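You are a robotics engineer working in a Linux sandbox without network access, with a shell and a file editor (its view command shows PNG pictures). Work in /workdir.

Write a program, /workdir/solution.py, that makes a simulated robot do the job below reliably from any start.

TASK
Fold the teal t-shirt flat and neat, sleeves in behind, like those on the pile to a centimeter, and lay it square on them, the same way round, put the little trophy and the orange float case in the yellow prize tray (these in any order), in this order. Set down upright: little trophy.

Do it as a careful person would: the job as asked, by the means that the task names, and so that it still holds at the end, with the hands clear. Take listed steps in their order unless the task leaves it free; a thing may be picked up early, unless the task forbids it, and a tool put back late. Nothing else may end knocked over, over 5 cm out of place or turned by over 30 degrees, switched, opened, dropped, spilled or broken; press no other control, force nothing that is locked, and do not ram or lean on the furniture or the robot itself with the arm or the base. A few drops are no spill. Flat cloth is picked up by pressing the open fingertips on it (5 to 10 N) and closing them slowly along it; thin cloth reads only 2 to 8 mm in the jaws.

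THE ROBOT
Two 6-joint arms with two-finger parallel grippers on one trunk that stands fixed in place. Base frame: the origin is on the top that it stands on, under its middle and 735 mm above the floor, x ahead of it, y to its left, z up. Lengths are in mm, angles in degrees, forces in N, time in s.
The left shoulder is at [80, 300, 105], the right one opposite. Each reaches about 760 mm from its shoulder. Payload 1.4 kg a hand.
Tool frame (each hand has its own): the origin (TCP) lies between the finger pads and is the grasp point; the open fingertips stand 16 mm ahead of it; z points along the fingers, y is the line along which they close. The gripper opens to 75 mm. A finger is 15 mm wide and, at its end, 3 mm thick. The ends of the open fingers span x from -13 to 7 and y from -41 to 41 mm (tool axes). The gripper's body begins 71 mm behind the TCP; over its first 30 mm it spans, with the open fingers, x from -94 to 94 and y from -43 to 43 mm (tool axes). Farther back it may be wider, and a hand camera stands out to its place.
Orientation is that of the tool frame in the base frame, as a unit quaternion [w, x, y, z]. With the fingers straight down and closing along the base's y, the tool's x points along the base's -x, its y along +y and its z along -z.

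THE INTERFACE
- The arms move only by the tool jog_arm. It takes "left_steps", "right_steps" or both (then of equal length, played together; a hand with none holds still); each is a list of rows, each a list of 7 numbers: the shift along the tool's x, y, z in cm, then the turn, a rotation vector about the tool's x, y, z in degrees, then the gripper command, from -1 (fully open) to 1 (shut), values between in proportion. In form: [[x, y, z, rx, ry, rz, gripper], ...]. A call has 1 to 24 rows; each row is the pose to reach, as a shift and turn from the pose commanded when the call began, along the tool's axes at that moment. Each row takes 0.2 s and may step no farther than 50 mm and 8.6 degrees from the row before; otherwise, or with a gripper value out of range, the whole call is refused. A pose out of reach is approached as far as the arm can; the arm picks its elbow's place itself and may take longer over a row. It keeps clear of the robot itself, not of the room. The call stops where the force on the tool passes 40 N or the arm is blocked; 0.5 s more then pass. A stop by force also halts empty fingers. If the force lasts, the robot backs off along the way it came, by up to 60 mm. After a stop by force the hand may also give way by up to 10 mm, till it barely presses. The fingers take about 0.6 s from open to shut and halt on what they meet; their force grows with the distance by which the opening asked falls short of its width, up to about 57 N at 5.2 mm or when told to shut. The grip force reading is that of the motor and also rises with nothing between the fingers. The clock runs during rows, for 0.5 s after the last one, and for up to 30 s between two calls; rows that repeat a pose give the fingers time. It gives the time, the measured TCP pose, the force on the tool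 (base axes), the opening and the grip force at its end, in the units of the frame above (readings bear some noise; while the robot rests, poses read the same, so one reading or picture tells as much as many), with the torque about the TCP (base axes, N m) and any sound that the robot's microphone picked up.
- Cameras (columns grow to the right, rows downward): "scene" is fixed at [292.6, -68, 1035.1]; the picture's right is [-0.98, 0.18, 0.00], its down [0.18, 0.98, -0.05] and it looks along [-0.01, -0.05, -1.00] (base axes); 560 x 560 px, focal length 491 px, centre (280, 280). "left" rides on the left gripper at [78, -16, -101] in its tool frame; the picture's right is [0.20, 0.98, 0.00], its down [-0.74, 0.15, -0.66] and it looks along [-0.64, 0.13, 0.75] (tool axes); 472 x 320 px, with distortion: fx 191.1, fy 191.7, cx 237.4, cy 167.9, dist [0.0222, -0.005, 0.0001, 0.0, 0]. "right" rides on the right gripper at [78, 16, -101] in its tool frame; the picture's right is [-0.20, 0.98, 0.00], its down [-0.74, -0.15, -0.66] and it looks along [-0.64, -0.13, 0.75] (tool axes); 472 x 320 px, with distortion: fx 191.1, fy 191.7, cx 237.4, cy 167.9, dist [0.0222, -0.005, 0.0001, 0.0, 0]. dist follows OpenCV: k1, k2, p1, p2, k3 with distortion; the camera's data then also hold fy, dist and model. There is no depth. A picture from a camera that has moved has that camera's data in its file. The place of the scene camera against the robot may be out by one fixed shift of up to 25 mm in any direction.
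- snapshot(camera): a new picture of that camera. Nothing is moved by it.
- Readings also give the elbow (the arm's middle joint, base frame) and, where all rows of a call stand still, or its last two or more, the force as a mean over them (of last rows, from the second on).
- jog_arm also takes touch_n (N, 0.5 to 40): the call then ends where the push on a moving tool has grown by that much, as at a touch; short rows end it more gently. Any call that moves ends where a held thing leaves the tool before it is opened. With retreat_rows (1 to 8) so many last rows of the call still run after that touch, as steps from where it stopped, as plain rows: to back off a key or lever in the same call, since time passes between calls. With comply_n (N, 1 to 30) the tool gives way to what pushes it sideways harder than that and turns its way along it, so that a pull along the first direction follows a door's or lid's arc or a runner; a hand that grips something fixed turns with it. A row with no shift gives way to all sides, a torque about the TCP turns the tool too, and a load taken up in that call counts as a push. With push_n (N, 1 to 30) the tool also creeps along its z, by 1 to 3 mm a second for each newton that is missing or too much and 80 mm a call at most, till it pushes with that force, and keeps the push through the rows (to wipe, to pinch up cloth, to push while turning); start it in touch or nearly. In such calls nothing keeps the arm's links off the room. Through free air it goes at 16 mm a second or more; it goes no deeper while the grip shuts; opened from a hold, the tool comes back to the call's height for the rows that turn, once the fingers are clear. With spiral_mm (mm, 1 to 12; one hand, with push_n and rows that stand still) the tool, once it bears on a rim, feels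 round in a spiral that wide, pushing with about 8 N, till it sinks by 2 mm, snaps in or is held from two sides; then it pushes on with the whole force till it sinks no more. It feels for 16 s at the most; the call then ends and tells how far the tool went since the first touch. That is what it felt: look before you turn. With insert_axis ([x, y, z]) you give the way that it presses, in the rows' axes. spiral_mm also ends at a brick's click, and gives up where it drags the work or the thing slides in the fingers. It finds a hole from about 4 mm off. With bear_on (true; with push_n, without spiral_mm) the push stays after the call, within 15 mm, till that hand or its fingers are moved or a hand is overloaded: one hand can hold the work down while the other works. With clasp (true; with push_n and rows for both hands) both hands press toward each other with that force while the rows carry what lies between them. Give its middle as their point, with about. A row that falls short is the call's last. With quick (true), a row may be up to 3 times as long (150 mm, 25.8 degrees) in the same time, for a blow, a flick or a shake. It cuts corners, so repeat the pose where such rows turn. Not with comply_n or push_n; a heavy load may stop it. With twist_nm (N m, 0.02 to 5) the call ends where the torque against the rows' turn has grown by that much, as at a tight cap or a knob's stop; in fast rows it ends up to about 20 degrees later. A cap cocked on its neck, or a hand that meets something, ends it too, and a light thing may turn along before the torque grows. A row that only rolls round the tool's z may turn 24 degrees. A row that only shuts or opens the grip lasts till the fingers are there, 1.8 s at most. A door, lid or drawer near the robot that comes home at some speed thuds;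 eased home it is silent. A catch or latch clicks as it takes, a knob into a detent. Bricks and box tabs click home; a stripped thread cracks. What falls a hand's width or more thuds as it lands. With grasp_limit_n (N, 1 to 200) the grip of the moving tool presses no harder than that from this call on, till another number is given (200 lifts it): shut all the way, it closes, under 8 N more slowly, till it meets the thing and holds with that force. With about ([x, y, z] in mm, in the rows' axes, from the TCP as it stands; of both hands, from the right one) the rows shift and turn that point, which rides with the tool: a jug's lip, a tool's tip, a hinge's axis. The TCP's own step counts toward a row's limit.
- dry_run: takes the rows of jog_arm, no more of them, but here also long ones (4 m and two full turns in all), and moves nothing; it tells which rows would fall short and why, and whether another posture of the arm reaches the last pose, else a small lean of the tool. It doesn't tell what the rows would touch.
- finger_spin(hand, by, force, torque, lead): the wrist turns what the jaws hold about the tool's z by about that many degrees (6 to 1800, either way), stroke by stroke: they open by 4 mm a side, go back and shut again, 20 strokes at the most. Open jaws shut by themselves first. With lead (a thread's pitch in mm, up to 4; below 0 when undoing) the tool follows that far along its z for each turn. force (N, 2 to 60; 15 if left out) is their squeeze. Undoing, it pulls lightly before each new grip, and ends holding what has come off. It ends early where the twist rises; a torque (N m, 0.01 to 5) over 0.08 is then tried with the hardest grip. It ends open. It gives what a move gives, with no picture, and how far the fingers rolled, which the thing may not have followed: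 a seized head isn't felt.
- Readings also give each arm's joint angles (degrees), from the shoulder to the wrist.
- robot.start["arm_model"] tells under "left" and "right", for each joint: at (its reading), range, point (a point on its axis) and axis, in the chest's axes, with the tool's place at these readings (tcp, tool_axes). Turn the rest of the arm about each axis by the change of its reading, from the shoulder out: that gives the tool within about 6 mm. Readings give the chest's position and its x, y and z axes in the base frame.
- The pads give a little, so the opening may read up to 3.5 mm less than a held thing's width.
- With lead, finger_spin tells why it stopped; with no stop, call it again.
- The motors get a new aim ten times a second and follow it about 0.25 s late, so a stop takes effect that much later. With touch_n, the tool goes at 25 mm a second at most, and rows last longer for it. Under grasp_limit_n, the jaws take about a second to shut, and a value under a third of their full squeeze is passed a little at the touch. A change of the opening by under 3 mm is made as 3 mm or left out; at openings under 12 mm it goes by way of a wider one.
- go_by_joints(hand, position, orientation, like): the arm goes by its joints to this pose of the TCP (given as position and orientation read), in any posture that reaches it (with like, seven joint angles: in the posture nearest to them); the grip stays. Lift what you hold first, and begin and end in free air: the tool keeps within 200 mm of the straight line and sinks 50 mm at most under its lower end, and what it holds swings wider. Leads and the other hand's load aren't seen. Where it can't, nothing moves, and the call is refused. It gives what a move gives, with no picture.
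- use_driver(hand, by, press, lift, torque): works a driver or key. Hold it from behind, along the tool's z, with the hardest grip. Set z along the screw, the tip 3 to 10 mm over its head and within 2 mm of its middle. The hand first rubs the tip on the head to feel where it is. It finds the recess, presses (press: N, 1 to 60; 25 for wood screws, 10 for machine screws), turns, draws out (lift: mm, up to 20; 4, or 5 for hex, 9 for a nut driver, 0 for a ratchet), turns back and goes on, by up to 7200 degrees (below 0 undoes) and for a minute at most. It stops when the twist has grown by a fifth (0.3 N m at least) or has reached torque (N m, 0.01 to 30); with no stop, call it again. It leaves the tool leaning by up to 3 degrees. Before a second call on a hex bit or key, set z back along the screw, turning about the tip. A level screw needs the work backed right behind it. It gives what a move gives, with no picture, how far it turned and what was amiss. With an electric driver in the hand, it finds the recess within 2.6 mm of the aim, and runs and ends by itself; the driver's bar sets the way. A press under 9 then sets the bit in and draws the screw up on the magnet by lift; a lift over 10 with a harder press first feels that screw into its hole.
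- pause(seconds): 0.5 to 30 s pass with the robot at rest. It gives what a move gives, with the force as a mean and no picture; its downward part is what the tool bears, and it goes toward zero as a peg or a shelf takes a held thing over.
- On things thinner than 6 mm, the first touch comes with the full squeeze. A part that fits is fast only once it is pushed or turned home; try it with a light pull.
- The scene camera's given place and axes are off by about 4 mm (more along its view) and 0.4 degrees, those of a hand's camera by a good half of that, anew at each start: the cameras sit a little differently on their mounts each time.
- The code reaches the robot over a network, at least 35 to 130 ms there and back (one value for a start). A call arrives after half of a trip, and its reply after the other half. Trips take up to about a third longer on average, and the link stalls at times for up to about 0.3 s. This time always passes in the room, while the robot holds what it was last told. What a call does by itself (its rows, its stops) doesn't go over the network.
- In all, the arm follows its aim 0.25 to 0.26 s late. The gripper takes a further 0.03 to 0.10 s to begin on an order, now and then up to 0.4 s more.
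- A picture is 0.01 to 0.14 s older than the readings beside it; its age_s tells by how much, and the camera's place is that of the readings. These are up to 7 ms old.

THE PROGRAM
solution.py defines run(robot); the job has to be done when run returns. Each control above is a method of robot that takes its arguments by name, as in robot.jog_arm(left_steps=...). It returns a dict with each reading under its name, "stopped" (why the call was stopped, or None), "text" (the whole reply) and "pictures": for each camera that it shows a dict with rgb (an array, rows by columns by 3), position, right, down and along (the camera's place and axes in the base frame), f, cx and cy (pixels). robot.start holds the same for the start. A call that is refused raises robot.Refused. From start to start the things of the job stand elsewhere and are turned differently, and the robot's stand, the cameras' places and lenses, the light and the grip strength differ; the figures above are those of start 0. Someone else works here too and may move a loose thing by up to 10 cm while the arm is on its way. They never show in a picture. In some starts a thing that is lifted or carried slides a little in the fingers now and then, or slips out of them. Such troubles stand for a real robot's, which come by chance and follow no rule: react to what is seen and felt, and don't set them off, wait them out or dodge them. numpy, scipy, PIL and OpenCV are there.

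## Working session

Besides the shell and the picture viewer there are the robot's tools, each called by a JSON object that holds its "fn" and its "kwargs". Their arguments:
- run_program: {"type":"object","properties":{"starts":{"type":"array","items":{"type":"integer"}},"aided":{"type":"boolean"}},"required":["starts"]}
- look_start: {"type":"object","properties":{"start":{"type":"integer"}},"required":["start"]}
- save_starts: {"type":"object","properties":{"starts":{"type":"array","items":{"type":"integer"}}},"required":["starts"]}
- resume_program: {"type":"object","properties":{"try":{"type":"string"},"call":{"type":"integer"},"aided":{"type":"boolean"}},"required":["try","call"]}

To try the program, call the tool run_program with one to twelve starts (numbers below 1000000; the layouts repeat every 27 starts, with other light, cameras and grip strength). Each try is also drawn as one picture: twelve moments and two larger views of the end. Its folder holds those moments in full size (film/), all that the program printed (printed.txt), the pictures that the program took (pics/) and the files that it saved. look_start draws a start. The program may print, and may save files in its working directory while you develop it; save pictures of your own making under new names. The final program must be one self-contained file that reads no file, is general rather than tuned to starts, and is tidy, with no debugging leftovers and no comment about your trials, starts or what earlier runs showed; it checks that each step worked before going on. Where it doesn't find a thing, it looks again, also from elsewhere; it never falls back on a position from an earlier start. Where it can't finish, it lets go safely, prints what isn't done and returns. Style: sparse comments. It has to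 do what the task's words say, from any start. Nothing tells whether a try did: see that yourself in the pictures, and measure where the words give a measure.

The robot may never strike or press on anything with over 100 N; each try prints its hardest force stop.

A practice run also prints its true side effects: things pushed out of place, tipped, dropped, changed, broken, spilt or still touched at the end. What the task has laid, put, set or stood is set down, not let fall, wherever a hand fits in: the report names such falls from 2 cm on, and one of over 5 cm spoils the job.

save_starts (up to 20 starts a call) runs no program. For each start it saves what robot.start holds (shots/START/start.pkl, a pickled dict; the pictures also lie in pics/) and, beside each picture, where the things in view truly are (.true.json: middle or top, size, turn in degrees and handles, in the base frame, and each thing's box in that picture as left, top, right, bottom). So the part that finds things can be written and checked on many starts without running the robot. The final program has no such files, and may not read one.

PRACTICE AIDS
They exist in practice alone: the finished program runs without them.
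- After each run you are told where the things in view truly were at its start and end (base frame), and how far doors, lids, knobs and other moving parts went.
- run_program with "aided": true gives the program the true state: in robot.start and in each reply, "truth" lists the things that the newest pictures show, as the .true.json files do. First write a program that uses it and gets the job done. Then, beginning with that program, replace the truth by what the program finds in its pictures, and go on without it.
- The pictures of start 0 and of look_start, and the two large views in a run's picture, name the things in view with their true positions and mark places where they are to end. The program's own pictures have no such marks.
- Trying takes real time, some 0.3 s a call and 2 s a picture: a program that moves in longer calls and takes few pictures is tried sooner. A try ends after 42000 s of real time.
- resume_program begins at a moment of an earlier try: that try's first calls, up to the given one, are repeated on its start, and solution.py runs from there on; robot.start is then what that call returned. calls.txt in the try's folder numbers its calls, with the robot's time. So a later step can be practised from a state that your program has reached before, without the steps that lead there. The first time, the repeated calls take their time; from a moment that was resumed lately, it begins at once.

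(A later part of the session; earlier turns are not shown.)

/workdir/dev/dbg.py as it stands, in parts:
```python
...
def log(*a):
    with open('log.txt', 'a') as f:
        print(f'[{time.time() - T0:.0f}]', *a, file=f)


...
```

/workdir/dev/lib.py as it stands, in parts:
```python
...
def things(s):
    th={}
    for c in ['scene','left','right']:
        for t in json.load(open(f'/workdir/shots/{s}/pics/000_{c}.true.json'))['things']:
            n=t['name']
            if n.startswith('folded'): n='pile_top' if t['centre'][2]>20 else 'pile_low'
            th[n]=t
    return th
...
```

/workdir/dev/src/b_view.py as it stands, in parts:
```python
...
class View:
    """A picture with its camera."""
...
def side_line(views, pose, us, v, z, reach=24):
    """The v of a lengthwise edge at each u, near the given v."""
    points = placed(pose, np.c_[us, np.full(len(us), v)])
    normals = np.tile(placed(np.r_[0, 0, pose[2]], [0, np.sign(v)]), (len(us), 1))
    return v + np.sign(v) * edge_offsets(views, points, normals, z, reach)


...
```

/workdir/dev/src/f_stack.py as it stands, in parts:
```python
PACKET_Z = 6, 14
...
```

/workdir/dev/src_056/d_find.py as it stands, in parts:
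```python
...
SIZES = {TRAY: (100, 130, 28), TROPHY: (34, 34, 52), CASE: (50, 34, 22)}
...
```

```bash
cd /workdir; ls runs/063_start205 runs/063_start205/v | head -80; for s in 205 212 637 286 124; do echo "== $s"; grep -E "(search|close |grip |set |tray |into|in tray|trouble|FAILED|Not done)" runs/063_start$s/log.txt | grep -v " t=" | cut -c1-150 | head -24; done
```

```text
runs/063_start205:
cal.pkl
calls.txt
film
film.png
joints.txt
log.txt
pics
printed.txt
solution.py
v

runs/063_start205/v:
01_l_first.pkl
01_l_first.png
02_l_first.pkl
02_l_first.png
03_l_packet.pkl
03_l_packet.png
04_l_packet.pkl
04_l_packet.png
05_l_packet.pkl
05_l_packet.png
06_S_survey.pkl
06_S_survey.png
07_l_packet.pkl
07_l_packet.png
08_l_packet.pkl
08_l_packet.png
09_l_packet.pkl
09_l_packet.png
10_S_held.pkl
10_S_held.png
11_r_held.pkl
11_r_held.png
12_l_packet.pkl
12_l_packet.png
13_l_packet.pkl
13_l_packet.png
14_l_packet.pkl
14_l_packet.png
15_S_flap.pkl
15_S_flap.png
16_r_flap.pkl
16_r_flap.png
17_l_packet.pkl
17_l_packet.png
18_l_packet.pkl
18_l_packet.png
19_l_packet.pkl
19_l_packet.png
20_S_held.pkl
20_S_held.png
21_l_held.pkl
21_l_held.png
22_l_packet.pkl
22_l_packet.png
23_l_packet.pkl
23_l_packet.png
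24_l_packet.pkl
24_l_packet.png
25_S_flap.pkl
25_S_flap.png
26_l_flap.pkl
26_l_flap.png
27_S_halfheld.pkl
27_S_halfheld.png
28_S_half.pkl
28_S_half.png
29_S_packet.pkl
29_S_packet.png
30_l_packet.pkl
30_l_packet.png
31_l_packet.pkl
31_l_packet.png
32_l_packet.pkl
32_l_packet.png
33_S_packet.pkl
33_S_packet.png
34_l_packet.pkl
== 205
[160] search yellow prize tray [ 269.  -407.5   97. ] 0.84 true [ 270. -409.   95.]
[161] search little trophy [ 487.9 -526.7   -1. ] 0.18 true [ 422. -282.  106.]
[161] search orange float case [ 205.2 -483.    17. ] -0.35 true [ 503. -276.   30.]
[166] search orange float case [ 505.5 -285.8    2.5] 0.47 true [ 503. -276.   30.]
[4084] search yellow prize tray [ 266.3 -408.2   97. ] 0.83 true [ 270. -409.   95.]
[4084] search little trophy [ 487.9 -526.7   -3. ] 0.18 true [ 422. -282.  106.]
[4084] search orange float case [ 289.5 -431.8   -2. ] 0.0 true [ 503. -276.   30.]
[4089] search orange float case [ 501.2 -278.1   24. ] 0.51 true [ 503. -276.   30.]
[4100] close orange float case [ 502.  -278.7  208.5] 0.55 true [ 503. -276.   30.]
[4105] close orange float case [ 501.8 -277.9   30. ] 0.59 true [ 503. -276.   30.]
[4123] grip orange float case [ 501.8 -277.9   -0.4] gap 33.6 tilt 6.000000000000026
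[4144] tray [ 264.2 -410.5   94. ] 0.74 0.71 true [ 270. -409.   95.]
[4160] set [-1.8  0.2  0.5] 33.6
[4178] search yellow prize tray [ 268.  -407.8   96. ] 0.64 true [ 270. -409.   95.]
[4184] pic v/64_r_into
[4186] into [ 267.7 -409.7   94. ] 0.71
[4196] in tray orange float case [  2.3 -20.1] 0.55 true [  4.  -23.7]
[4196] search little trophy [ 487.9 -526.7   -1. ] 0.18 true [ 422. -282.  106.]
[4208] close little trophy [ 597.8 -546.    33. ] 0.12 true [ 422. -282.  106.]
[4208] trouble the little trophy is not where it was
[4222] search yellow prize tray [ 268.  -407.8   96. ] 0.64 true [ 270. -409.   95.]
[4228] pic v/67_r_into
[4231] into [ 267.7 -409.7   94. ] 0.72
[4239] in tray orange float case [  2.9 -20.2] 0.55 true [  4.  -23.7]
== 212
[167] search yellow prize tray [625.7   3.3 175. ] 0.42 true [ 270. -369.   97.]
[172] search yellow prize tray [ 268.5 -370.8   96. ] 0.96 true [ 270. -369.   97.]
[176] search little trophy [ 724.2 -331.2   15. ] 0.28 true [ 444. -355.  144.]
[176] search orange float case [  73.1 -465.     0. ] 0.02 true [ 529. -338.  -40.]
[183] search orange float case [ 528.8 -340.6  141. ] 0.8 true [ 529. -338.  -40.]
[3926] search yellow prize tray [625.7   3.3 175. ] 0.42 true [ 270. -369.   97.]
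[3931] search yellow prize tray [ 268.5 -371.3   96. ] 0.96 true [ 270. -369.   97.]
[3935] search little trophy [ 725.2 -331.7   11. ] 0.28 true [ 444. -355.  144.]
[3935] search orange float case [  73.1 -465.     0. ] 0.02 true [ 529. -338.  -40.]
[3941] search orange float case [ 513.5 -379.9  160.5] 0.22 true [ 529. -338.  -40.]
[3946] search orange float case [ 531.  -338.8  140.5] 0.85 true [ 529. -338.  -40.]
[3958] close orange float case [ 495.5 -278.5  -43.5] 0.85 true [ 497. -274.  -42.]
[3963] close orange float case [ 497.  -276.   -40.5] 0.81 true [ 497. -274.  -42.]
[3969] close orange float case [ 496.  -276.2  139.5] 0.77 true [ 497. -274.  -42.]
[3988] grip orange float case [ 496.  -276.2    0.3] gap 33.6 tilt 3.0000000000000444
[4013] tray [ 266.8 -371.2   96. ] 0.83 0.82 true [ 270. -369.   97.]
[4030] set [-2.3 -0.6  1.9] 33.6
[4050] search yellow prize tray [625.7   3.3 175. ] 0.42 true [ 270. -369.   97.]
[4054] search yellow prize tray [ 268.  -371.3   96. ] 0.44 true [ 270. -369.   97.]
[4059] search yellow prize tray [ 283.  -379.5    2. ] 0.82 true [ 270. -369.   97.]
[4070] pic v/61_r_into
[4073] into [ 266.7 -371.3   96. ] 0.68
[4083] in tray orange float case [  0.1 -23. ] 0.7 true [  2.6 -26.7]
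[4084] search little trophy [ 724.2 -331.7   13. ] 0.27 true [ 444. -355.  144.]
== 637
[177] search yellow prize tray [ 264.2 -406.8   97. ] 0.88 true [ 270. -409.   95.]
[177] search little trophy [631.7 -54.   33. ] 0.19 true [ 422. -282.  106.]
[177] search orange float case [ 400. -330.    0.] -1.0 true [ 503. -276.   30.]
[183] search orange float case [ 499.2 -282.8   23.5] 0.71 true [ 503. -276.   30.]
[3957] search yellow prize tray [ 264.7 -404.8   95. ] 0.89 true [ 270. -409.   95.]
[3958] search little trophy [631.7 -54.   33. ] 0.19 true [ 422. -282.  106.]
[3958] search orange float case [ 400. -330.    0.] -1.0 true [ 503. -276.   30.]
[3965] search orange float case [ 501.2 -283.3   29.5] 0.67 true [ 503. -276.   30.]
[3976] close orange float case [ 501.  -284.1   29. ] 0.83 true [ 503. -276.   30.]
[3981] close orange float case [ 500.2 -284.2   29. ] 0.8 true [ 503. -276.   30.]
[4000] grip orange float case [ 500.2 -284.2    2.6] gap 33.6 tilt 6.000000000000026
[4022] tray [ 264.5 -414.7   94. ] 0.84 0.72 true [ 270. -409.   95.]
[4040] set [-2.2  0.5  1.2] 33.6
[4062] search yellow prize tray [ 264.7 -405.8   96. ] 0.67 true [ 270. -409.   95.]
[4068] pic v/60_r_into
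[4071] into [ 264.8 -414.5   95. ] 0.75
[4081] in tray orange float case [ 10.2 -22.4] 0.45 true [ 15.2 -27.6]
[4082] search little trophy [631.7 -55.   27.5] 0.21 true [ 422. -282.  106.]
[4100] close little trophy [719.4   1.9  30. ] -0.15 true [ 422. -282.  106.]
[4100] trouble the little trophy is not where it was
[4117] search yellow prize tray [ 265.7 -405.8   97. ] 0.67 true [ 270. -409.   95.]
[4125] pic v/63_r_into
[4127] into [ 265.3 -415.    94. ] 0.75
[4138] in tray orange float case [ 10.1 -21.9] 0.46 true [ 16.2 -26.9]
== 286
[143] search yellow prize tray [ 271.7 -409.8   95. ] 0.56 true [ 270. -409.   95.]
[143] search little trophy [ 177.8 -517.2   78. ] 0.38 true [ 422. -282.  106.]
[144] search orange float case [ 504.8 -275.7   29.5] 0.62 true [ 503. -276.   30.]
[3777] search yellow prize tray [ 271.5 -409.8   95. ] 0.56 true [ 270. -409.   95.]
[3777] search little trophy [ 172.2 -515.4    0. ] 0.39 true [ 422. -282.  106.]
[3778] search orange float case [ 504.8 -275.7   29.5] 0.61 true [ 503. -276.   30.]
[3787] close little trophy [ 172.2 -515.4    0. ] -1.0 true [ 422. -282.  106.]
[3787] trouble the little trophy is not where it was
[3798] search yellow prize tray [ 271.7 -409.8   95. ] 0.56 true [ 270. -409.   95.]
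[3808] pic v/56_r_into
[3811] into [ 269.  -411.7   95. ] 0.96
[3813] in tray little trophy [ 30.3 -33. ] -1.0 true [ 115.8 -163.7]
[3814] search little trophy [ 172.8 -515.4   -1. ] 0.39 true [ 422. -282.  106.]
[3814] search orange float case [ 504.8 -275.7   29.5] 0.61 true [ 503. -276.   30.]
[3824] close little trophy [ 172.8 -515.4   -1. ] -1.0 true [ 422. -282.  106.]
[3824] trouble the little trophy is not where it was
[3835] search yellow prize tray [ 271.7 -409.8   95. ] 0.56 true [ 270. -409.   95.]
[3845] pic v/59_r_into
[3848] into [ 268.5 -411.2   95. ] 0.96
[3851] in tray little trophy [30. 42.] -1.0 true [ 115.3 -164.2]
[3851] search little trophy [ 171.8 -517.7   -8.5] 0.39 true [ 422. -282.  106.]
[3851] search orange float case [ 504.2 -275.7   29.5] 0.61 true [ 503. -276.   30.]
[3863] close little trophy [ 171.8 -517.7   -8.5] -1.0 true [ 422. -282.  106.]
[3863] trouble the little trophy is not where it was
== 124
[157] search yellow prize tray [ 254.7 -395.5    4. ] 0.4 true [ 270. -409.   95.]
[162] search yellow prize tray [ 267.8 -409.8   95. ] 0.92 true [ 270. -409.   95.]
[166] search little trophy [ 420.9 -281.3   21.5] 0.39 true [ 422. -282.  106.]
[166] search orange float case [ 503.2 -275.8   29. ] 0.73 true [ 503. -276.   30.]
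[3819] search yellow prize tray [ 254.7 -395.5    4. ] 0.41 true [ 270. -409.   95.]
[3825] search yellow prize tray [ 268.3 -409.8   95. ] 0.92 true [ 270. -409.   95.]
[3829] search little trophy [ 421.9 -281.3   19. ] 0.42 true [ 422. -282.  106.]
[3829] search orange float case [ 503.  -276.1   30. ] 0.71 true [ 503. -276.   30.]
[3842] close little trophy [ 420.3 -283.9   15.5] 0.55 true [ 422. -282.  106.]
[3848] close little trophy [ 420.3 -285.5   16. ] 0.55 true [ 422. -282.  106.]
[3871] grip little trophy [ 420.3 -285.5    0.9] gap 33.6 tilt 0.0
[3891] tray [ 267.2 -411.7   95. ] 0.86 0.84 true [ 270. -409.   95.]
[3906] set [0.2 0.  0.8] 33.6
[3926] search yellow prize tray [ 255.2 -395.     4. ] 0.4 true [ 270. -409.   95.]
[3931] search yellow prize tray [ 267.  -409.8   95. ] 0.75 true [ 270. -409.   95.]
[3943] pic v/60_r_into
[3945] into [ 267.3 -411.7   95. ] 0.77
[3954] in tray little trophy [15.3 20.7] 0.5 true [16.3 18. ]
[3954] search orange float case [ 503.2 -275.6   29. ] 0.76 true [ 503. -276.   30.]
[3963] close orange float case [ 502.2 -278.7  209.5] 0.84 true [ 503. -276.   30.]
[3968] close orange float case [ 501.8 -279.7   30. ] 0.8 true [ 503. -276.   30.]
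[3985] grip orange float case [ 501.8 -279.7   -2. ] gap 33.6 tilt 6.000000000000026
[4005] tray [ 267.3 -411.7   95. ] 0.72 0.7 true [ 270. -409.   95.]
[4022] set [-0.7  0.7  4. ] 33.6
```

```bash
cd /workdir; for s in 124; do echo "== $s"; grep -E "(search|close |grip |set |tray |into|in tray|trouble|FAILED|Not done)" runs/063_start$s/log.txt | grep -v " t=" | cut -c1-150 | tail -n +25 | head -30; done; ls runs/063_start124/v | tail -12 | grep png; cat dev/mont.py; cat dev/hl.py; cat dev/lib.py
```

```text
== 124
[4042] search yellow prize tray [ 254.7 -395.5    4. ] 0.4 true [ 270. -409.   95.]
[4046] search yellow prize tray [ 266.8 -390.    30. ] 0.23 true [ 270. -409.   95.]
[4050] search yellow prize tray [ 680. -446.   90.] 0.12 true [ 270. -409.   95.]
[4056] search yellow prize tray [ 267.8 -412.    95. ] 0.44 true [ 270. -409.   95.]
[4059] search yellow prize tray [ 684.7 -346.7   90. ] 0.27 true [ 270. -409.   95.]
[4063] search little trophy [665.7 -74.1  59. ] 0.23 true [ 248. -397.   91.]
[4063] search orange float case [ 240.2 -398.5   90. ] 0.0 true [ 298. -404.    5.]
[4068] search orange float case [ 297.4 -406.8    5.5] 0.81 true [ 298. -404.    5.]
[4072] FAILED Traceback (most recent call last):
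61_r_close_case.png
62_r_close_case.png
63_r_tray.png
64_r_tray.png
65_r_set.png
66_S_survey.png
import cv2,sys,numpy as np
cols=int(sys.argv[1]); fs=sys.argv[2:]
ims=[]
for f in fs:
    im=cv2.imread(f)
    if im.shape[0]!=320: im=cv2.copyMakeBorder(cv2.resize(im,(320,320)),0,0,0,152,0)
    cv2.putText(im,f.split('/')[-3][-11:]+' '+f.split('/')[-1][:-4],(5,312),0,0.5,(0,255,255),1); ims.append(im)
while len(ims)%cols: ims.append(ims[0]*0)
cv2.imwrite('/workdir/dev/o.png',np.vstack([np.hstack(ims[i:i+cols]) for i in range(0,len(ims),cols)]))
exec(open('/workdir/dev/lib.py').read())
import re
def load(p):
    d=pickle.load(open(p.replace('.png','.pkl'),'rb')); pic=dict(rgb=cv2.imread(p)[:,:,::-1].copy(),position=d['pos'],right=d['R'][:,0],down=d['R'][:,1],along=d['R'][:,2],f=d['f'][0],fy=d['f'][1],cx=d['c'][0]+.5,cy=d['c'][1]+.5,dist=list(d['k']))
    v=View(pic); v.free=d['free'].astype(np.float32); return v
num=lambda s:np.array([float(x) for x in re.findall(r'-?\d+\.?\d*',s)])
rows=[]
for d in sorted(sum((glob.glob(f'/workdir/runs/{r}_*') for r in sys.argv[1:]),[])):
    L=open(d+'/log.txt').read().split('\n'); ps=glob.glob(d+'/v/*S_halfheld.png')
    if not ps or not any('CORN size' in l for l in L): continue
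    k=[i for i,l in enumerate(L) if '] corners ' in l][0]; pose=num([l for l in L[:k] if '] track ' in l][-1].split('track')[1])[:3]
    c=num(L[k].split('corners')[1]); sh=(c[0]+c[2])/2; mid=c[8]; T=488+2*(sh-9)
    v=load(ps[0]); f=end_line([v],pose,258,mid+np.arange(-70,71,4.),-1,(6,14),30)
    size=num([l for l in L if 'CORN size' in l][0].split('size')[1]); st=num([l for l in L if 'STATE half ' in l][0].split('half')[1])
    fu=np.nanpercentile(f,25) if np.isfinite(f).sum()>4 else np.nan
    rows.append((T-fu,size[0])); print(d[-11:],np.isfinite(f).sum(),'T',round(T),'fold',round(fu,1),'T-fold',round(T-fu,1),'len',size[0],'neck-T',round(st[2]-T),'hem',round((st[5]+st[7])/2))
r=np.array(rows); r=r[np.isfinite(r[:,0])]; print(np.corrcoef(r.T)[0,1],np.polyfit(*r.T,1),r.mean(0),r.std(0))
import pickle, json, glob, os, sys, time
for _f in sorted(glob.glob('/workdir/dev/src/*.py')): exec(open(_f).read())
np.set_printoptions(precision=1,suppress=True,linewidth=200)
def start(s): return pickle.load(open(f'/workdir/shots/{s}/start.pkl','rb'))
def things(s):
    th={}
    for c in ['scene','left','right']:
        for t in json.load(open(f'/workdir/shots/{s}/pics/000_{c}.true.json'))['things']:
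            n=t['name']
            if n.startswith('folded'): n='pile_top' if t['centre'][2]>20 else 'pile_low'
            th[n]=t
    return th
def true_pose(t):
    c=np.array(t['own_corners'])[:,:2]; n=np.array(t['neck'])[:2]
    u=(c[0]+c[1])/2-n; v=(c[3]-c[2])+(c[0]-c[1]); 
    d=u/np.linalg.norm(u)+2*np.array([v[1],-v[0]])/np.linalg.norm(v)
    yaw=np.degrees(np.arctan2(d[1],d[0]))
    m=(c.sum(0)+n)/5-rot([0,0,1],yaw)[:2,:2]@[(434*2+88*2)/5,0]
    return np.r_[m,yaw]
def loadpic(path):
    p=json.load(open(path.replace('.png','.json')))
    p['rgb']=cv2.imread(path)[:,:,::-1].copy()
    return p
```

```bash
cd /workdir; python3 dev/mont.py 3 runs/063_start205/v/06_S_survey.png runs/063_start212/v/06_S_survey.png runs/063_start637/v/06_S_survey.png runs/063_start286/v/06_S_survey.png runs/063_start124/v/06_S_survey.png runs/063_start253/v/06_S_survey.png
```

```text
(no output)
```

View /workdir/dev/o.png

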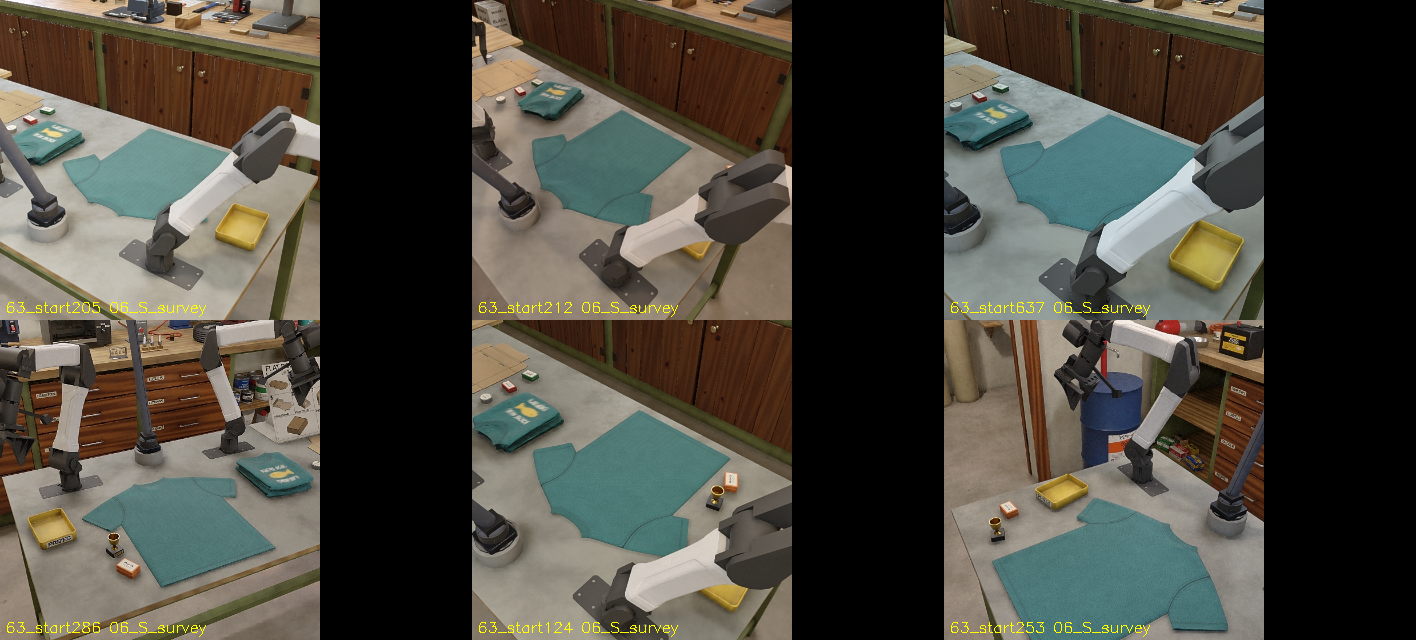

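```bash
cd /workdir; for s in 253 556; do echo "== $s"; grep -E "(spot|packet |shove|CORN|pile|FAILED|corners|STATE)" runs/063_start$s/log.txt | grep -v " t=" | grep -v "pic v" | cut -c1-170 | tail -n 14; ls runs/063_start$s/v/*packet.png | tail -4; done; python3 dev/mont.py 4 $(ls runs/063_start253/v/*packet.png | tail -4) $(ls runs/063_start556/v/*packet.png | tail -4)
```

```text
== 253
[2934] shove left [365.1 126.9  -3.6] [374.8 124.    6. ] level 7.011220377541921 tilt 0.0
[3042] spot [374.8 120.    9. ] 0.6881207787048073
[3060] packet [375.2 124.1   9. ] [233.6 186.3] 2.749701638235002
[3060] STATE packet centre [ 9.9 -0.6] neck [-108.7    5. ] top 32.0 corners [-63.6 -42.6 -66.2  11.4   1.4 -34.7 -30.5  51.3] pile [ 13.1 269.2  -2. ] [ 12.  262.3  -5. 
[3087] shove left [375.2 124.1   9. ] [374.8 124.    6. ] level 7.030677817215134 tilt 0.0
[3182] spot [374.8 120.    6. ] 0.6791615299715337
[3201] packet [374.9 126.1   6.1] [232.2 184.4] 2.69368256791319
[3201] STATE packet centre [ 9.1 -0.1] neck [-110.9    5.8] top 31.0 corners [-64.8 -42.4 -67.1  11.1   0.4 -34.4 -31.6  51.5] pile [ -0.4 267.4   0.9] [ -1.1 260.5  -2.1
[3201] CORN size [232.2 184.4]
[3203] CORN before [ -99 -357    7] [ 112 -362   17] [ 102 -179   16] [-105 -188   21] neck [-111. -264.    2.] hem [ -64. -312.   12.  -67. -259.    8.] top 31.0 pile [-
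[3203] FAILED Traceback (most recent call last):
    stack(bot, shirt, fold(bot, shirt, things), pile, things)
    draw_onto_pile(bot, pose, views, pile, np.clip(width[126] - width[374] - 4, 0, 10))
  File "solution.py", line 1369, in draw_onto_pile
runs/063_start253/v/44_S_packet.png
runs/063_start253/v/45_l_packet.png
runs/063_start253/v/46_l_packet.png
runs/063_start253/v/47_l_packet.png
== 556
[3019] spot [276.   50.    7.4] 0.6790923824959482
[3041] packet [275.2  52.7   2.8] [231.9 178.9] 2.616713539574126
[3041] STATE packet centre [10.7 -1.2] neck [-106.5   -3.5] top 32.0 corners [-63.6  -5.6 -63.1   4.4 -25.6 -67.5 -32.1  44.9] pile [ 25.  270.4  -4.8] [ 26.9 268.3  -6.8
[3057] pile [287.8 319.3  -3.6] 0.6180555555555556 true [287. 324.  -2.]
[3089] shove left [275.2  52.7   2.8] [270.5  47.8  -3.6] level 7.425105610588162 tilt 0.0
[3185] spot [274.5  47.8  -6.6] 0.6928313976772127
[3209] packet [273.1  48.6  -5.9] [232.1 179.7] 2.7016415792701243
[3209] STATE packet centre [10.  -0.6] neck [-108.5   -1.8] top 31.0 corners [-63.9  -5.2 -64.    5.8 -27.4 -66.8 -33.   46.2] pile [-14.5 275.4   3.9] [-12.3 273.6   1.9
[3209] CORN size [232.1 179.7]
[3210] CORN before [ -96 -357   15] [ 112 -360    9] [ 117 -195    6] [-106 -194   10] neck [-106. -269.    2.] hem [ -62. -274.    9.  -61. -263.   11.] top 31.0 pile [-
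[3210] FAILED Traceback (most recent call last):
    stack(bot, shirt, fold(bot, shirt, things), pile, things)
    draw_onto_pile(bot, pose, views, pile, np.clip(width[126] - width[374] - 4, 0, 10))
  File "solution.py", line 1369, in draw_onto_pile
runs/063_start556/v/42_S_packet.png
runs/063_start556/v/43_l_packet.png
runs/063_start556/v/44_l_packet.png
runs/063_start556/v/45_l_packet.png
```

View /workdir/dev/o.png

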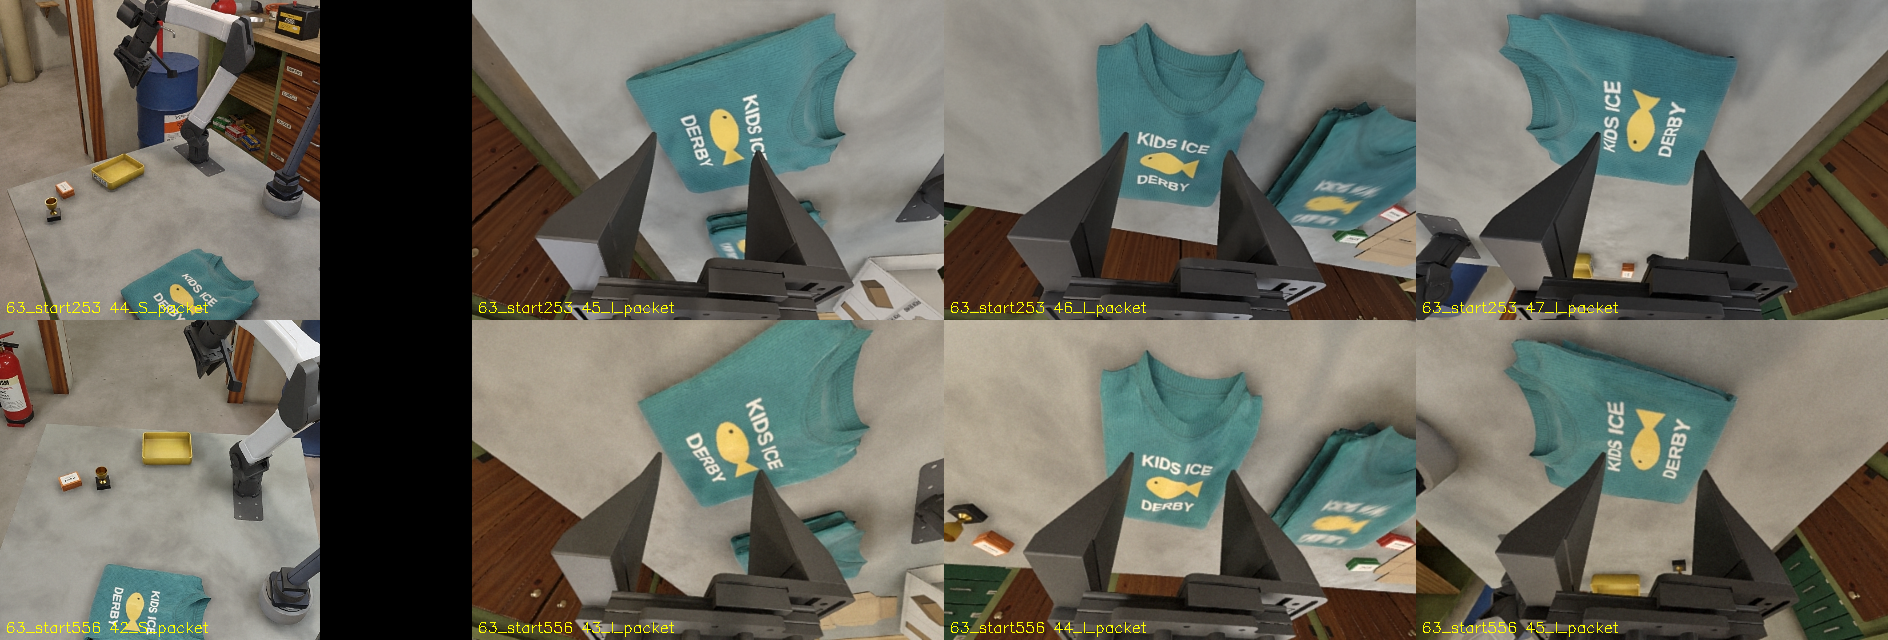

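```bash
cd /workdir; cat > dev/h2.py <<'EOF'
exec(open('/workdir/dev/lib.py').read())
import re
def load(p):
    d=pickle.load(open(p.replace('.png','.pkl'),'rb')); pic=dict(rgb=cv2.imread(p)[:,:,::-1].copy(),position=d['pos'],right=d['R'][:,0],down=d['R'][:,1],along=d['R'][:,2],f=d['f'][0],fy=d['f'][1],cx=d['c'][0]+.5,cy=d['c'][1]+.5,dist=list(d['k']))
    v=View(pic); v.free=d['free'].astype(np.float32); return v
num=lambda s:np.array([float(x) for x in re.findall(r'-?\d+\.?\d*',s)])
EOF
cat > /tmp/t1.py <<'EOF'
exec(open('/workdir/dev/h2.py').read())
for d in sorted(glob.glob('/workdir/runs/063_*')):
    L=open(d+'/log.txt').read().split('\n')
    k=[i for i,l in enumerate(L) if 'CORN size' in l][0]
    pose=num([l for l in L[:k] if '] packet ' in l][-1].split('packet')[1])
    fs=sorted(glob.glob(d+'/v/*packet.png')); j=max(i for i,f in enumerate(fs) if 'S_packet' in f)
    vs=[load(f) for f in fs[j:j+4]]
    out=[]
    for views in (vs,vs[1:]):
      for reach in (24,18,14):
        e=side_line(views,pose[:3],np.arange(-28.0,13,4),94,PACKET_Z,reach); out.append(f'{np.isfinite(e).sum():2d} {np.nanmedian(e):5.1f}')
    print(d[-8:],pose[4]/2,' | '.join(out))
P={}
for s in range(200,227):
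    for n,t in things(s).items():
        if n in SIZES: P.setdefault(n,[]).append(t['centre'][:2])
for n,p in P.items(): print(n,len(p),np.min(p,0),np.max(p,0),np.mean(p,0))
EOF
python3 /tmp/t1.py 2>&1 | grep -v Warn | grep -v return; cat dev/dbg.py | head -120; ls dev/e*.py
```

```text
  e=side_line(views,pose[:3],np.arange(-28.0,13,4),94,PACKET_Z,reach); out.append(f'{np.isfinite(e).sum():2d} {np.nanmedian(e):5.1f}')
start124 95.6 11  89.3 | 11  95.2 | 11  95.2 |  3  96.4 |  9  96.0 | 11  95.8
start205 91.5 11  88.2 | 11  91.3 | 11  91.8 |  2  92.7 |  8  91.8 | 11  92.1
start212 90.95 11  91.2 | 11  91.2 | 11  91.3 |  4  88.7 |  4  88.7 |  4  88.7
start240 91.65 11  92.1 | 11  90.9 | 11  90.9 |  5  90.1 | 11  90.6 | 11  90.6
start253 92.2  1  90.3 |  7  92.0 | 11  91.5 |  1  90.3 |  7  92.0 | 11  91.5
start259 91.5 11  88.6 | 11  91.7 | 11  92.2 |  2  91.5 |  8  92.0 | 11  92.4
start266 93.85 11  93.7 | 11  93.6 | 11  93.6 |  3  94.9 |  3  94.9 |  4  94.9
start267 89.5 11  88.9 | 11  88.3 | 11  88.4 |  7  88.8 | 11  87.5 | 11  87.6
start272 91.75 11  90.9 | 11  91.6 | 11  92.3 |  2  86.3 |  7  92.3 | 11  92.3
start286 94.0 11  87.4 | 11  87.7 | 11  93.5 |  1  90.0 |  5  94.7 | 10  94.4
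start556 89.85  0   nan |  6  85.5 | 10  85.6 |  0   nan |  6  85.5 | 10  85.6
start637 92.65 11  92.7 | 11  92.7 | 11  92.7 |  2  88.3 |  2  88.4 |  2  88.5
little trophy 27 [ 369. -472.] [ 573. -215.] [ 457.1 -299.7]
orange float case 27 [ 377. -485.] [ 563. -210.] [ 503. -348.]
yellow prize tray 27 [ 196. -472.] [ 376. -281.] [ 289.1 -375.6]


import json, os, pickle, time
np.set_printoptions(precision=1, suppress=True, linewidth=200)
T0 = time.time()
LAST = {}


def log(*a):
    with open('log.txt', 'a') as f:
        print(f'[{time.time() - T0:.0f}]', *a, file=f)


_check = Bot.check
def check(self, arms):
    for arm in arms:
        tip, R = self.where(arm)
        log(f" t={self.read['t']:.1f} {arm.name[0]} aim={arm.aim[0]} d={tip - arm.aim[0]} dr={turn_vector(R @ arm.aim.R.T)} F={np.array(self.read[arm.name + '_ft_force'])} gap={self.opening(arm)} gf={self.read[arm.name + '_gripper_force']}", self.read['stopped'] or '')
        with open('joints.txt', 'a') as f:
            print(json.dumps([arm.name, arm.asked[2].tolist(), self.joints(arm).tolist(), self.read[arm.name + '_ft_force'], tip.tolist(), arm.aim[0].tolist(), self.read[arm.name + '_moment']]), file=f)
    if self.read['stopped'] or 'reach' in self.read['text'] or 'short' in self.read['text']:
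        log([l for l in self.read['text'].split('\n') if 'reach' in l or 'stop' in l or 'short' in l])
    _check(self, arms)
Bot.check = check


def snapshot(self, camera):
    r = self.robot.snapshot(camera=camera)
    LAST['truth'] = r.get('truth', [])
    for t in LAST['truth']:
        if 'centre' in t: LAST.setdefault('all', {})[t['name'] + str(t['name'].startswith('folded') and t['centre'][2] > 20)] = t
    return View(r['pictures'][camera])
Bot.snapshot = snapshot


def keep(view, tag):
    LAST['k'] = LAST.get('k', 0) + 1
    os.makedirs('v', exist_ok=True)
    name = f"v/{LAST['k']:02d}_{tag}"
    cv2.imwrite(name + '.png', view.rgb[:, :, ::-1])
    pickle.dump(dict(pos=view.pos, R=view.R, f=view.f, c=view.c, k=view.k, truth=LAST.get('truth'), all=LAST.get('all'), free=view.free > 0), open(name + '.pkl', 'wb'))
    log('pic', name)
    return view


def true_shirt():
    return [t for t in LAST['truth'] if t['name'] == 'teal t-shirt'][0]


def show(bot, tag, view=None):
    keep(view or bot.scene(), 'S_' + tag)
    try:
        t = true_shirt()
        log(tag, {k: t[k] for k in t if k not in ('name', 'box', 'corners')})
    except IndexError:
        pass


def peek(bot, arm, tag):
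    keep(bot.look(arm), arm.name[0] + '_' + tag)


def true_frame(side):
    t = true_shirt()
    k = 0 if side > 0 else 1
    seen = np.array([t['neck'], t['own_corners'][k], t['own_corners'][3 - k]])[:, :2]
    model = np.array([(0, 0), (434, 166.5 * side), (88, 252 * side)])
    return least_squares(lambda x: (placed(x, model) - seen).ravel(), np.r_[seen[0], 0]).x


def variant(robot):
    return VAR.get(round(float(robot.start['pictures']['scene']['f']), 1), '{}')


def save_cal(bot):
    pickle.dump((bot.scene_error, bot.left.errors, bot.right.errors), open('cal.pkl', 'wb'))
    log('cal', bot.scene_error, bot.left.errors, bot.right.errors)


FAKE = os.environ.get('FAKE')


def resume(robot, start, cal):
    first = robot.start
    robot.start = pickle.load(open(f'/workdir/shots/{start}/start.pkl', 'rb'))
    bot = Bot(robot)
    if not FAKE:
        bot.scene_error, bot.left.errors, bot.right.errors = pickle.load(open(f'/workdir/runs/{cal}/cal.pkl', 'rb'))
    bot.read = robot.pause(seconds=0.5)
    for arm in bot.arms:
        bot.adopt(arm, 30)
        bot.park(arm)
    return bot


def nth():
    """How many tries have been made since the build."""
    return 0 if FAKE else max(int(d[:3]) for d in os.listdir('/workdir/runs') if os.path.exists(f'/workdir/runs/{d}/printed.txt')) - BUILT - 1


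def truth_of(name):
    t = [t for t in LAST.get('all', {}).values() if t['name'] == name]
    if not t: return np.full(3, np.nan)
    t = max(t, key=lambda t: t['centre'][2])
    return np.r_[t['centre'][:2], t.get('yaw', 0)]


def true_pile():
    return truth_of('folded teal t-shirt') - [0, 0, 90]


def state(tag, frame):
    a = LAST.get('all', {})
    if 'teal t-shirtFalse' in a:
        t = a['teal t-shirtFalse']
        log('STATE', tag, 'centre', local(frame, t['centre']), 'neck', local(frame, t['neck']), 'top', t['top_z'], 'corners', local(frame, np.array(t['own_corners'])).ravel(),
            'pile', *[np.r_[local(frame, a[k]['centre']), a[k]['yaw'] - 90 - frame[2]] for k in ('folded teal t-shirtTrue', 'folded teal t-shirtFalse') if k in a])


def corners_log(bot, tag, pile, arm=None):
dev/e1.py
dev/e10.py
dev/e11.py
dev/e12.py
dev/e13.py
dev/e14.py
dev/e15.py
dev/e16.py
dev/e17.py
dev/e18.py
dev/e19.py
dev/e2.py
dev/e20.py
dev/e21.py
dev/e22.py
dev/e23.py
dev/e24.py
dev/e3.py
dev/e30.py
dev/e4.py
dev/e5.py
dev/e6.py
dev/e7.py
dev/e8.py
dev/e9.py
```

```bash
cd /workdir; cat dev/src/e_fold.py
```

```text
EDGE, NORMAL = edge_points(OUTLINE, 6)
SLEEVE_TIP, HEM_CORNER = HALF[8], HALF[11]
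HALF_STRIP, FOLD_Z = 86.0, (5, 8)
# For the sleeve and the hem of a side: the heights of their way and of its end, and where the first and the second side is bent.
FLAP_TOP, FLAP_END, FLAP_LINES = (95, 48), (22, 24), np.array([(94.5, 84.5), (97.5, 80.5)])
# A side is first laid this much short, and then drawn in by what the picture shows.
SHORT = np.array([12, 18])
STRIP_LOOKS = (55, 0, 180), (160, 0, 0), (310, 0, 0)

# Where the open fingers come down, their axes and opening, their way while closing, and the way farther into the cloth.
Pinch = namedtuple('Pinch', 'xy R gap shift deeper')


def hover(bot, aims):
    """Brings the fingertips exactly over their places on the cloth."""
    for arm, aim in aims.items():
        if np.linalg.norm(arm.aim.tip - aim.tip) > 60:
            bot.travel(arm, aim.tip + 65 * Z, aim.R)
    for height in (34, 22, 17):
        bot.move({arm: [aim.shifted(height * Z)] for arm, aim in aims.items()})
        if bot.trim(aims) < 2 and height < 30:
            break


def touch_down(bot, aims):
    hover(bot, aims)
    bot.move({arm: [aim.shifted(6 * Z), aim.but(press=2.5)] for arm, aim in aims.items()})
    for arm in aims:
        arm.aim = arm.aim.but(tip=with_z(arm.aim.tip, bot.where(arm)[0][2]))


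def rise(bot, arms, height=55):
    bot.move({arm: [arm.aim.shifted(z * Z, press=0) for z in (2, 18, height)] for arm in arms})


def slide(bot, pose, goal, spots, z):
    """Presses lightly on the cloth at each arm's spot and slides it to the goal."""
    aims, ways = {}, {}
    for arm, uv in spots.items():
        for farther in range(0, 100, 10):
            a, b = (with_z(placed(at, np.add(uv, [farther, 0])), z) for at in (pose, goal))
            far = max((a, b), key=arm.distance)
            aims[arm] = Aim(a, upright(arm, far + 20 * Z, roll=-0.6 * bearing(far[:2] - arm.base) * (uv[0] < 150)), 30, 0)
            if not any(arm.cramped(tip, aims[arm].R) for tip in (a, b)):
                break
        ways[arm] = (b - a) * (1 + 7 / (np.linalg.norm(b - a) + 3))
    touch_down(bot, aims)
    bot.move({arm: [arm.aim.but(press=3.5), arm.aim.shifted(way, press=3.5)] for arm, way in ways.items()}, step=20)
    rise(bot, spots)
    bot.park(*spots)


def shut(bot, ways):
    """Closes the fingers on cloth; a layer that springs out of them ends the call early, and the rest follows."""
    try:
        bot.move(ways)
    except Slip:
        bot.move({arm: way[-2:] for arm, way in ways.items()})


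def shut_along(bot, shifts, press):
    k = int(max(arm.aim.gap for arm in shifts) / 7)
    shut(bot, {arm: [arm.aim.shifted(with_z(shift, 0) * i / k, gap=arm.aim.gap * (1 - i / k), press=press) for i in [*range(k + 1), k]]
               for arm, shift in shifts.items()})


def pinch(bot, pinches, z=0.0, least=0.9):
    """Pinches up the cloth with each hand, and tells where its two fingertips came down."""
    touched, left = {}, pinches
    for attempt in range(4):
        touch_down(bot, {arm: Aim(with_z(p.xy + 5 * attempt * p.deeper, z), p.R, p.gap, 0) for arm, p in left.items()})
        for arm, p in left.items():
            tip, R = bot.where(arm)
            touched[arm] = tip[:2] + np.outer([1, -1], R[:2, 1]) * p.gap / 2
        shut_along(bot, {arm: p.shift for arm, p in left.items()}, 6 + attempt)
        log('gaps', [bot.opening(a) for a in left])  #D
        left = {arm: p for arm, p in left.items() if bot.opening(arm) < least}
        if not left:
            return touched
        for arm in left: peek(bot, arm, 'miss')  #D
        bot.move({arm: [arm.aim.shifted(3 * Z, gap=p.gap, press=0), arm.aim.shifted(25 * Z, gap=p.gap, press=0)] for arm, p in left.items()})
    raise Trouble('the cloth could not be pinched up')


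def check_held(bot, arms):
    if any(bot.opening(arm) < 0.4 for arm in arms):
        raise Slip('the cloth slipped out of the fingers')


def let_go(bot, ways, gap):
    """Opens the hands and draws them out along their ways, which strokes the pinched cloth flat."""
    bot.move({arm: [arm.aim.shifted(with_z(way * share, z), gap=gap) for share, z in ((0, 1), (0, 2), (1, 7), (1, 25), (1, 60))]
              for arm, way in ways.items()}, step=30)
    views = [bot.look(arm) for arm in ways]
    bot.park(*ways)
    return views


class Shirt:
    """The t-shirt on the table: its pose, and those of its edges that lie still."""

    def __init__(self, pose):
        self.pose, self.points, self.normals, self.heights = pose, EDGE, NORMAL, np.full((len(EDGE), 2), 3.0)
        self.half = {1: None, -1: None}

    def fit(self, views, guess):
        return fit_pose(views, guess, self.points, self.normals, self.heights.T)

    def track(self, bot, guess=None):
        """Finds the pose anew and gives the pictures; a hand looks too where the scene camera sees it badly."""
        guess, views = self.pose if guess is None else guess, [bot.scene()]
        log('scene only', *(np.round(x, 2) for x in (self.fit(views, guess)[0], self.fit(views, guess)[1].mean())))  #D
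        if bot.oblique or self.fit(views, guess)[1].mean() < 0.45:
            views += packet_views(bot, guess, 25, STRIP_LOOKS)
        self.pose, fitting = self.fit(views, guess)
        log('track', self.pose, round(fitting.mean(), 2))  #D
        if FAKE: self.pose, fitting = np.array(guess, float), np.ones(1)  #D
        if fitting.mean() < 0.25:
            raise Trouble('the t-shirt does not lie as it should')
        return views

    def follow(self, view):
        """Follows the cloth while the arms may hide it; tells whether enough of it was seen."""
        pose, fitting = self.fit([view], self.pose)
        across = np.sum(self.normals[fitting, 1] ** 2)
        log('track', pose, round(fitting.mean(), 2), round(across, 1))  #D
        sure = across >= 4.5 and fitting.mean() > 0.09 + 0.006 * np.linalg.norm(pose[:2] - self.pose[:2])
        if FAKE: sure = False  #D
        if sure:
            self.pose = pose
        return sure

    def lift_side(self, side):
        still = self.points[:, 1] * side < 60
        self.points, self.normals, self.heights = self.points[still], self.normals[still], self.heights[still]

    def add_fold(self, views, side):
        us = np.arange(20.0, 426, 6)
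        vs = side_line(views, self.pose, us, side * (HALF_STRIP + 4), FOLD_Z, 30)
        if FAKE: vs = us * 0 + side * 92  #D
        seen = np.isfinite(vs)
        log('fold', side, vs[::6])  #D
        if seen.mean() < 0.5:
            raise Trouble('a side did not fold in')
        self.points = np.vstack([self.points, np.c_[us, vs][seen]])
        self.normals = np.vstack([self.normals, np.tile([0, side], (seen.sum(), 1))])
        self.heights = np.vstack([self.heights, np.tile(FOLD_Z, (seen.sum(), 1))])
        self.half[side] = side * np.interp(np.arange(437), us[seen], vs[seen])


def folding_place(bot, shirt, side, things):
    """Where both hands reach a side of the t-shirt best, with the cloth clear of all else, and what that costs."""
    arm, other = bot.arms[::side]
    edge = shirt.points[::2]
    best = np.inf, None
    for x in range(60, 140, 5):
        for y in range(-100, 101, 5):
            goal = np.array([x, y, 0.0])
            gap = clearance(placed(goal, edge), things)
            cost = (0.5 * max(0, other.distance(placed(goal, [424, 154 * side])) - 595) + 0.03 * np.linalg.norm(goal[:2] - shirt.pose[:2])
                    + max(0, 145 - arm.distance(placed(goal, SLEEVE_TIP * [1, side]))) + 2.5 * max(0, 14 - gap) + 0.05 * abs(y))
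            if cost < best[0]:
                best = cost, goal
    return best


def excess_width(view, shirt, side, expected):
    """How much too far out the new fold lies, near the sleeve and near the hem."""
    us = np.arange(60, 390, 6)
    share = ramp(us, 110, 330)
    # The second fold makes up for the first, but a hem drawn in farther than usual gets a pleat.
    wanted = HALF_STRIP if shirt.half[-side] is None else HALF_STRIP + np.clip(HALF_STRIP - shirt.half[-side][us], 7 * (share - 1), 7)
    A = np.c_[1 - share, share]
    over = side * side_line([view], shirt.pose, us, side * (HALF_STRIP + 8), FOLD_Z, 30) - wanted - 3 * ramp(us, 200, 380) - A @ expected
    seen = np.abs(np.nan_to_num(over, nan=99)) < 20
    log('over', (over + A @ expected)[::5])  #D
    A = np.vstack([A[seen] / 6, [[0.2, 0], [0, 0.2], [0.2, -0.2]]])
    return expected + np.linalg.lstsq(A, np.r_[over[seen] / 6, 0, 0, 0], rcond=None)[0]


def fold_side(bot, shirt, side):
    """Lays one side with its sleeve over the back: the near hand takes the sleeve, the far one the hem."""
    arm, other = hands = bot.arms[::side]
    second = shirt.half[-side] is not None

    def spot(u, v):
        return placed(shirt.pose, [u, v * side])

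    def way(deg):
        return unit(shirt.pose[2] + deg * side)

    sleeve, hem = spot(*SLEEVE_TIP) - 9 * way(103), spot(*(HEM_CORNER - [14.5, 6]))
    touched = pinch(bot, {arm: Pinch(sleeve, upright(arm, with_z(sleeve, 20), closing=bearing(way(103))), 28, -14 * way(103), -way(103)),
                          other: Pinch(hem, leaning(other, with_z(hem, 10), bearing(way(105)), 38), 28, -14 * way(105), -way(45))})
    grips = np.array([min(side * local(shirt.pose, touched[hand])[:, 1]) for hand in hands])
    starts = [hand.aim.but(press=0) for hand in hands]
    begins = [local(shirt.pose, start.tip) * [1, side] for start in starts]
    ends = 2 * FLAP_LINES[int(second)] - grips + SHORT
    if second:
        ends += 2 * np.clip([HALF_STRIP - shirt.half[-side][a:b].mean() for a, b in ((40, 180), (260, 400))], [-7, 0], 7)
    log('grips', grips, 'ends', ends)  #D
    shirt.lift_side(side)

    def at(k, t):
        """The hands rise and sink about as far as they advance, so that the cloth isn't pulled along the table."""
        (u, v), start = begins[k], starts[k]
        share = max(0, t - 0.18) / 0.82 if k else t
        gone, left = (v - ends[k]) * share, (v - ends[k]) * (1 - share)
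        tip = with_z(spot(u, v - gone), min(start.tip[2] + 3 + 8 * min(1, 6 * t) + gone, FLAP_TOP[k], FLAP_END[k] + 0.9 * (left + 12)))
        return Aim(tip, start.R if k else tilted(arm, tip, rot(Z, -26 * side * t) @ start.R, 30 * min(1, t / 0.75)), 0, 0)

    def draw(ways):
        bot.move(dict(zip(hands, ways)), step=45)
        check_held(bot, hands)
        view = bot.scene()
        return view, shirt.follow(view)

    for attempt in range(2):
        for part in (range(6), range(6, 11), range(11, 15), range(15, 17)):
            view, sure = draw([[at(k, t / 16) for t in part] for k in (0, 1)])
        if attempt or not sure or excess_width(view, shirt, side, SHORT / 2)[1] > -5:
            break
        # A fold that is too narrow already has a pleat in it, which opening it out again takes away.
        log('REDO'); keep(view, 'S_pleat'); peek(bot, other, 'pleat')  #D
        draw([[at(k, t / 16) for t in range(14, -1, -1)] + [at(k, 0).shifted(with_z(12 * way(90), 0)), at(k, 0)] for k in (0, 1)])
        keep(bot.scene(), 'S_open'); peek(bot, other, 'open')  #D
        ends[1] += 8
    for expected, most, blind in ((SHORT / 2, 26, 11), (0 * SHORT, 12, 4)):
        pulls = np.clip(1.8 * excess_width(view, shirt, side, expected), 0, most) if sure else np.full(2, blind)
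        log('pulls', pulls)  #D
        if pulls.max() < 3 and not expected.any():
            break
        view, sure = draw([[hand.aim.but(tip=with_z(hand.aim.tip[:2] - pull * way(90), z))] for hand, pull, z in zip(hands, pulls, FLAP_END)])
    keep(view, 'S_held'); peek(bot, other, 'held'); log('held', np.array([local(shirt.pose, bot.where(h)[0])[1] * side for h in hands]))  #D

    def release(hand, z, length):
        low = hand.aim.but(tip=with_z(hand.aim.tip, z))
        return [low] + [low.shifted(with_z(-share * length * way(90), up), gap=18) for share, up in ((0, 0), (0, 0), (0.5, 0), (1, 2), (1, 20), (1, 60))]

    bot.move({arm: release(arm, 22 if second else 17, 36), other: release(other, 15, 12)})
    close = bot.look(other)
    bot.park(*hands)
    views = shirt.track(bot)
    show(bot, 'flap', views[0]); keep(close, other.name[0] + '_flap')  #D
    shirt.add_fold(views + [close], side)
    return views


def shoulder(views, shirt, side):
    """The corner between a shoulder and the fold beside it; None if it isn't seen."""
    vs = np.arange(8.0, 76, 3)
    off = end_line(views, shirt.pose, -2, vs * side, -1, 3, 30) - np.interp(vs, HALF[:6, 1], HALF[:6, 0])
    vs = side_line(views, shirt.pose, np.arange(20.0, 50, 3), HALF_STRIP * side, FOLD_Z, 30)
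    if FAKE: off, vs = np.zeros(9), np.full(9, 91 * side)  #D
    if min(np.isfinite(off).sum(), np.isfinite(vs).sum()) < 3:
        return None
    return np.array([9 + np.nanmedian(off), np.nanmedian(vs)])


def fold_in_half(bot, shirt, views):
    """Draws the shoulders low over the strip to its hem, so that the sleeves end inside and the front on top."""
    if any(shoulder(views, shirt, side) is None for side in (1, -1)):
        views = views + packet_views(bot, shirt.pose, 25, STRIP_LOOKS)
    yaw, pinches, corners = shirt.pose[2], {}, {arm: shoulder(views, shirt, arm.side) for arm in bot.arms}
    for arm in bot.arms:
        if corners[arm] is None:
            raise Trouble('a shoulder of the t-shirt was not seen')
        out = unit(yaw + 132 * arm.side)
        pinches[arm] = Pinch(placed(shirt.pose, corners[arm]) - 10 * out, tool_axes(yaw - 138 * arm.side, 35), 38, -19 * out, -out)
    touched = pinch(bot, pinches, z=3, least=1.0)
    grips = {arm: max(local(shirt.pose, tips), key=lambda uv: uv[0]) for arm, tips in touched.items()}
    starts = {arm: local(shirt.pose, arm.aim.tip) for arm in grips}
    shoulders = np.mean([*corners.values()], 0)
    us = np.arange(240, 390)
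    middle = np.polyval(np.polyfit(us, (shirt.half[1] - shirt.half[-1])[us] / 2, 1), 400)
    log('corners', *corners.values(), 'grips', *grips.values(), 'middle', middle)  #D

    def at(arm, share, z):
        u, v = starts[arm]
        u += (488 + 2 * (shoulders[0] - 9) - grips[arm][0] - u) * share
        v += 7 * arm.side * min(1, 4 * share) + (middle - shoulders[1]) * share
        return Aim(with_z(placed(shirt.pose, [u, v]), z), tool_axes(yaw - (138 - 96 * share) * arm.side, 35), 0, 0)

    bot.move({arm: [at(arm, *point) for point in ((0, 12), (0.05, 30), (0.22, 51), (0.46, 61), (0.7, 66), (0.89, 66))] for arm in grips})
    check_held(bot, grips)
    bot.trim(grips)
    bot.move({arm: [at(arm, *point) for point in ((0.95, 56), (0.99, 40), (1, 20))] for arm in grips})
    show(bot, 'halfheld'); state('halfheld', shirt.pose)  #D
    let_go(bot, {arm: 22 * unit(yaw + 48 * arm.side) for arm in grips}, 22)
    show(bot, 'half'); state('half', shirt.pose)  #D
    return np.r_[placed(shirt.pose, [362 + shoulders[0], middle]), yaw + 180]


def fold(bot, shirt, things):
    """Folds the t-shirt on the table, and tells about where the packet lies."""
    first = min((1, -1), key=lambda side: folding_place(bot, shirt, side, things)[0] - 2 * side)
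    for side in (first, -first):
        cost, goal = folding_place(bot, shirt, side, things)
        log('goal', goal, cost)  #D
        arm, other = bot.arms[::side]
        spots = {arm: (50, 125 * side), other: (50, -125 * side)} if side == first else {other: (70, -60 * side), arm: (330, -60 * side)}
        if np.linalg.norm(goal[:2] - shirt.pose[:2]) > 6:
            slide(bot, shirt.pose, goal, spots, 0 if side == first else 4)
            shirt.track(bot, goal)
        views = fold_side(bot, shirt, side)
    return fold_in_half(bot, shirt, views)
```

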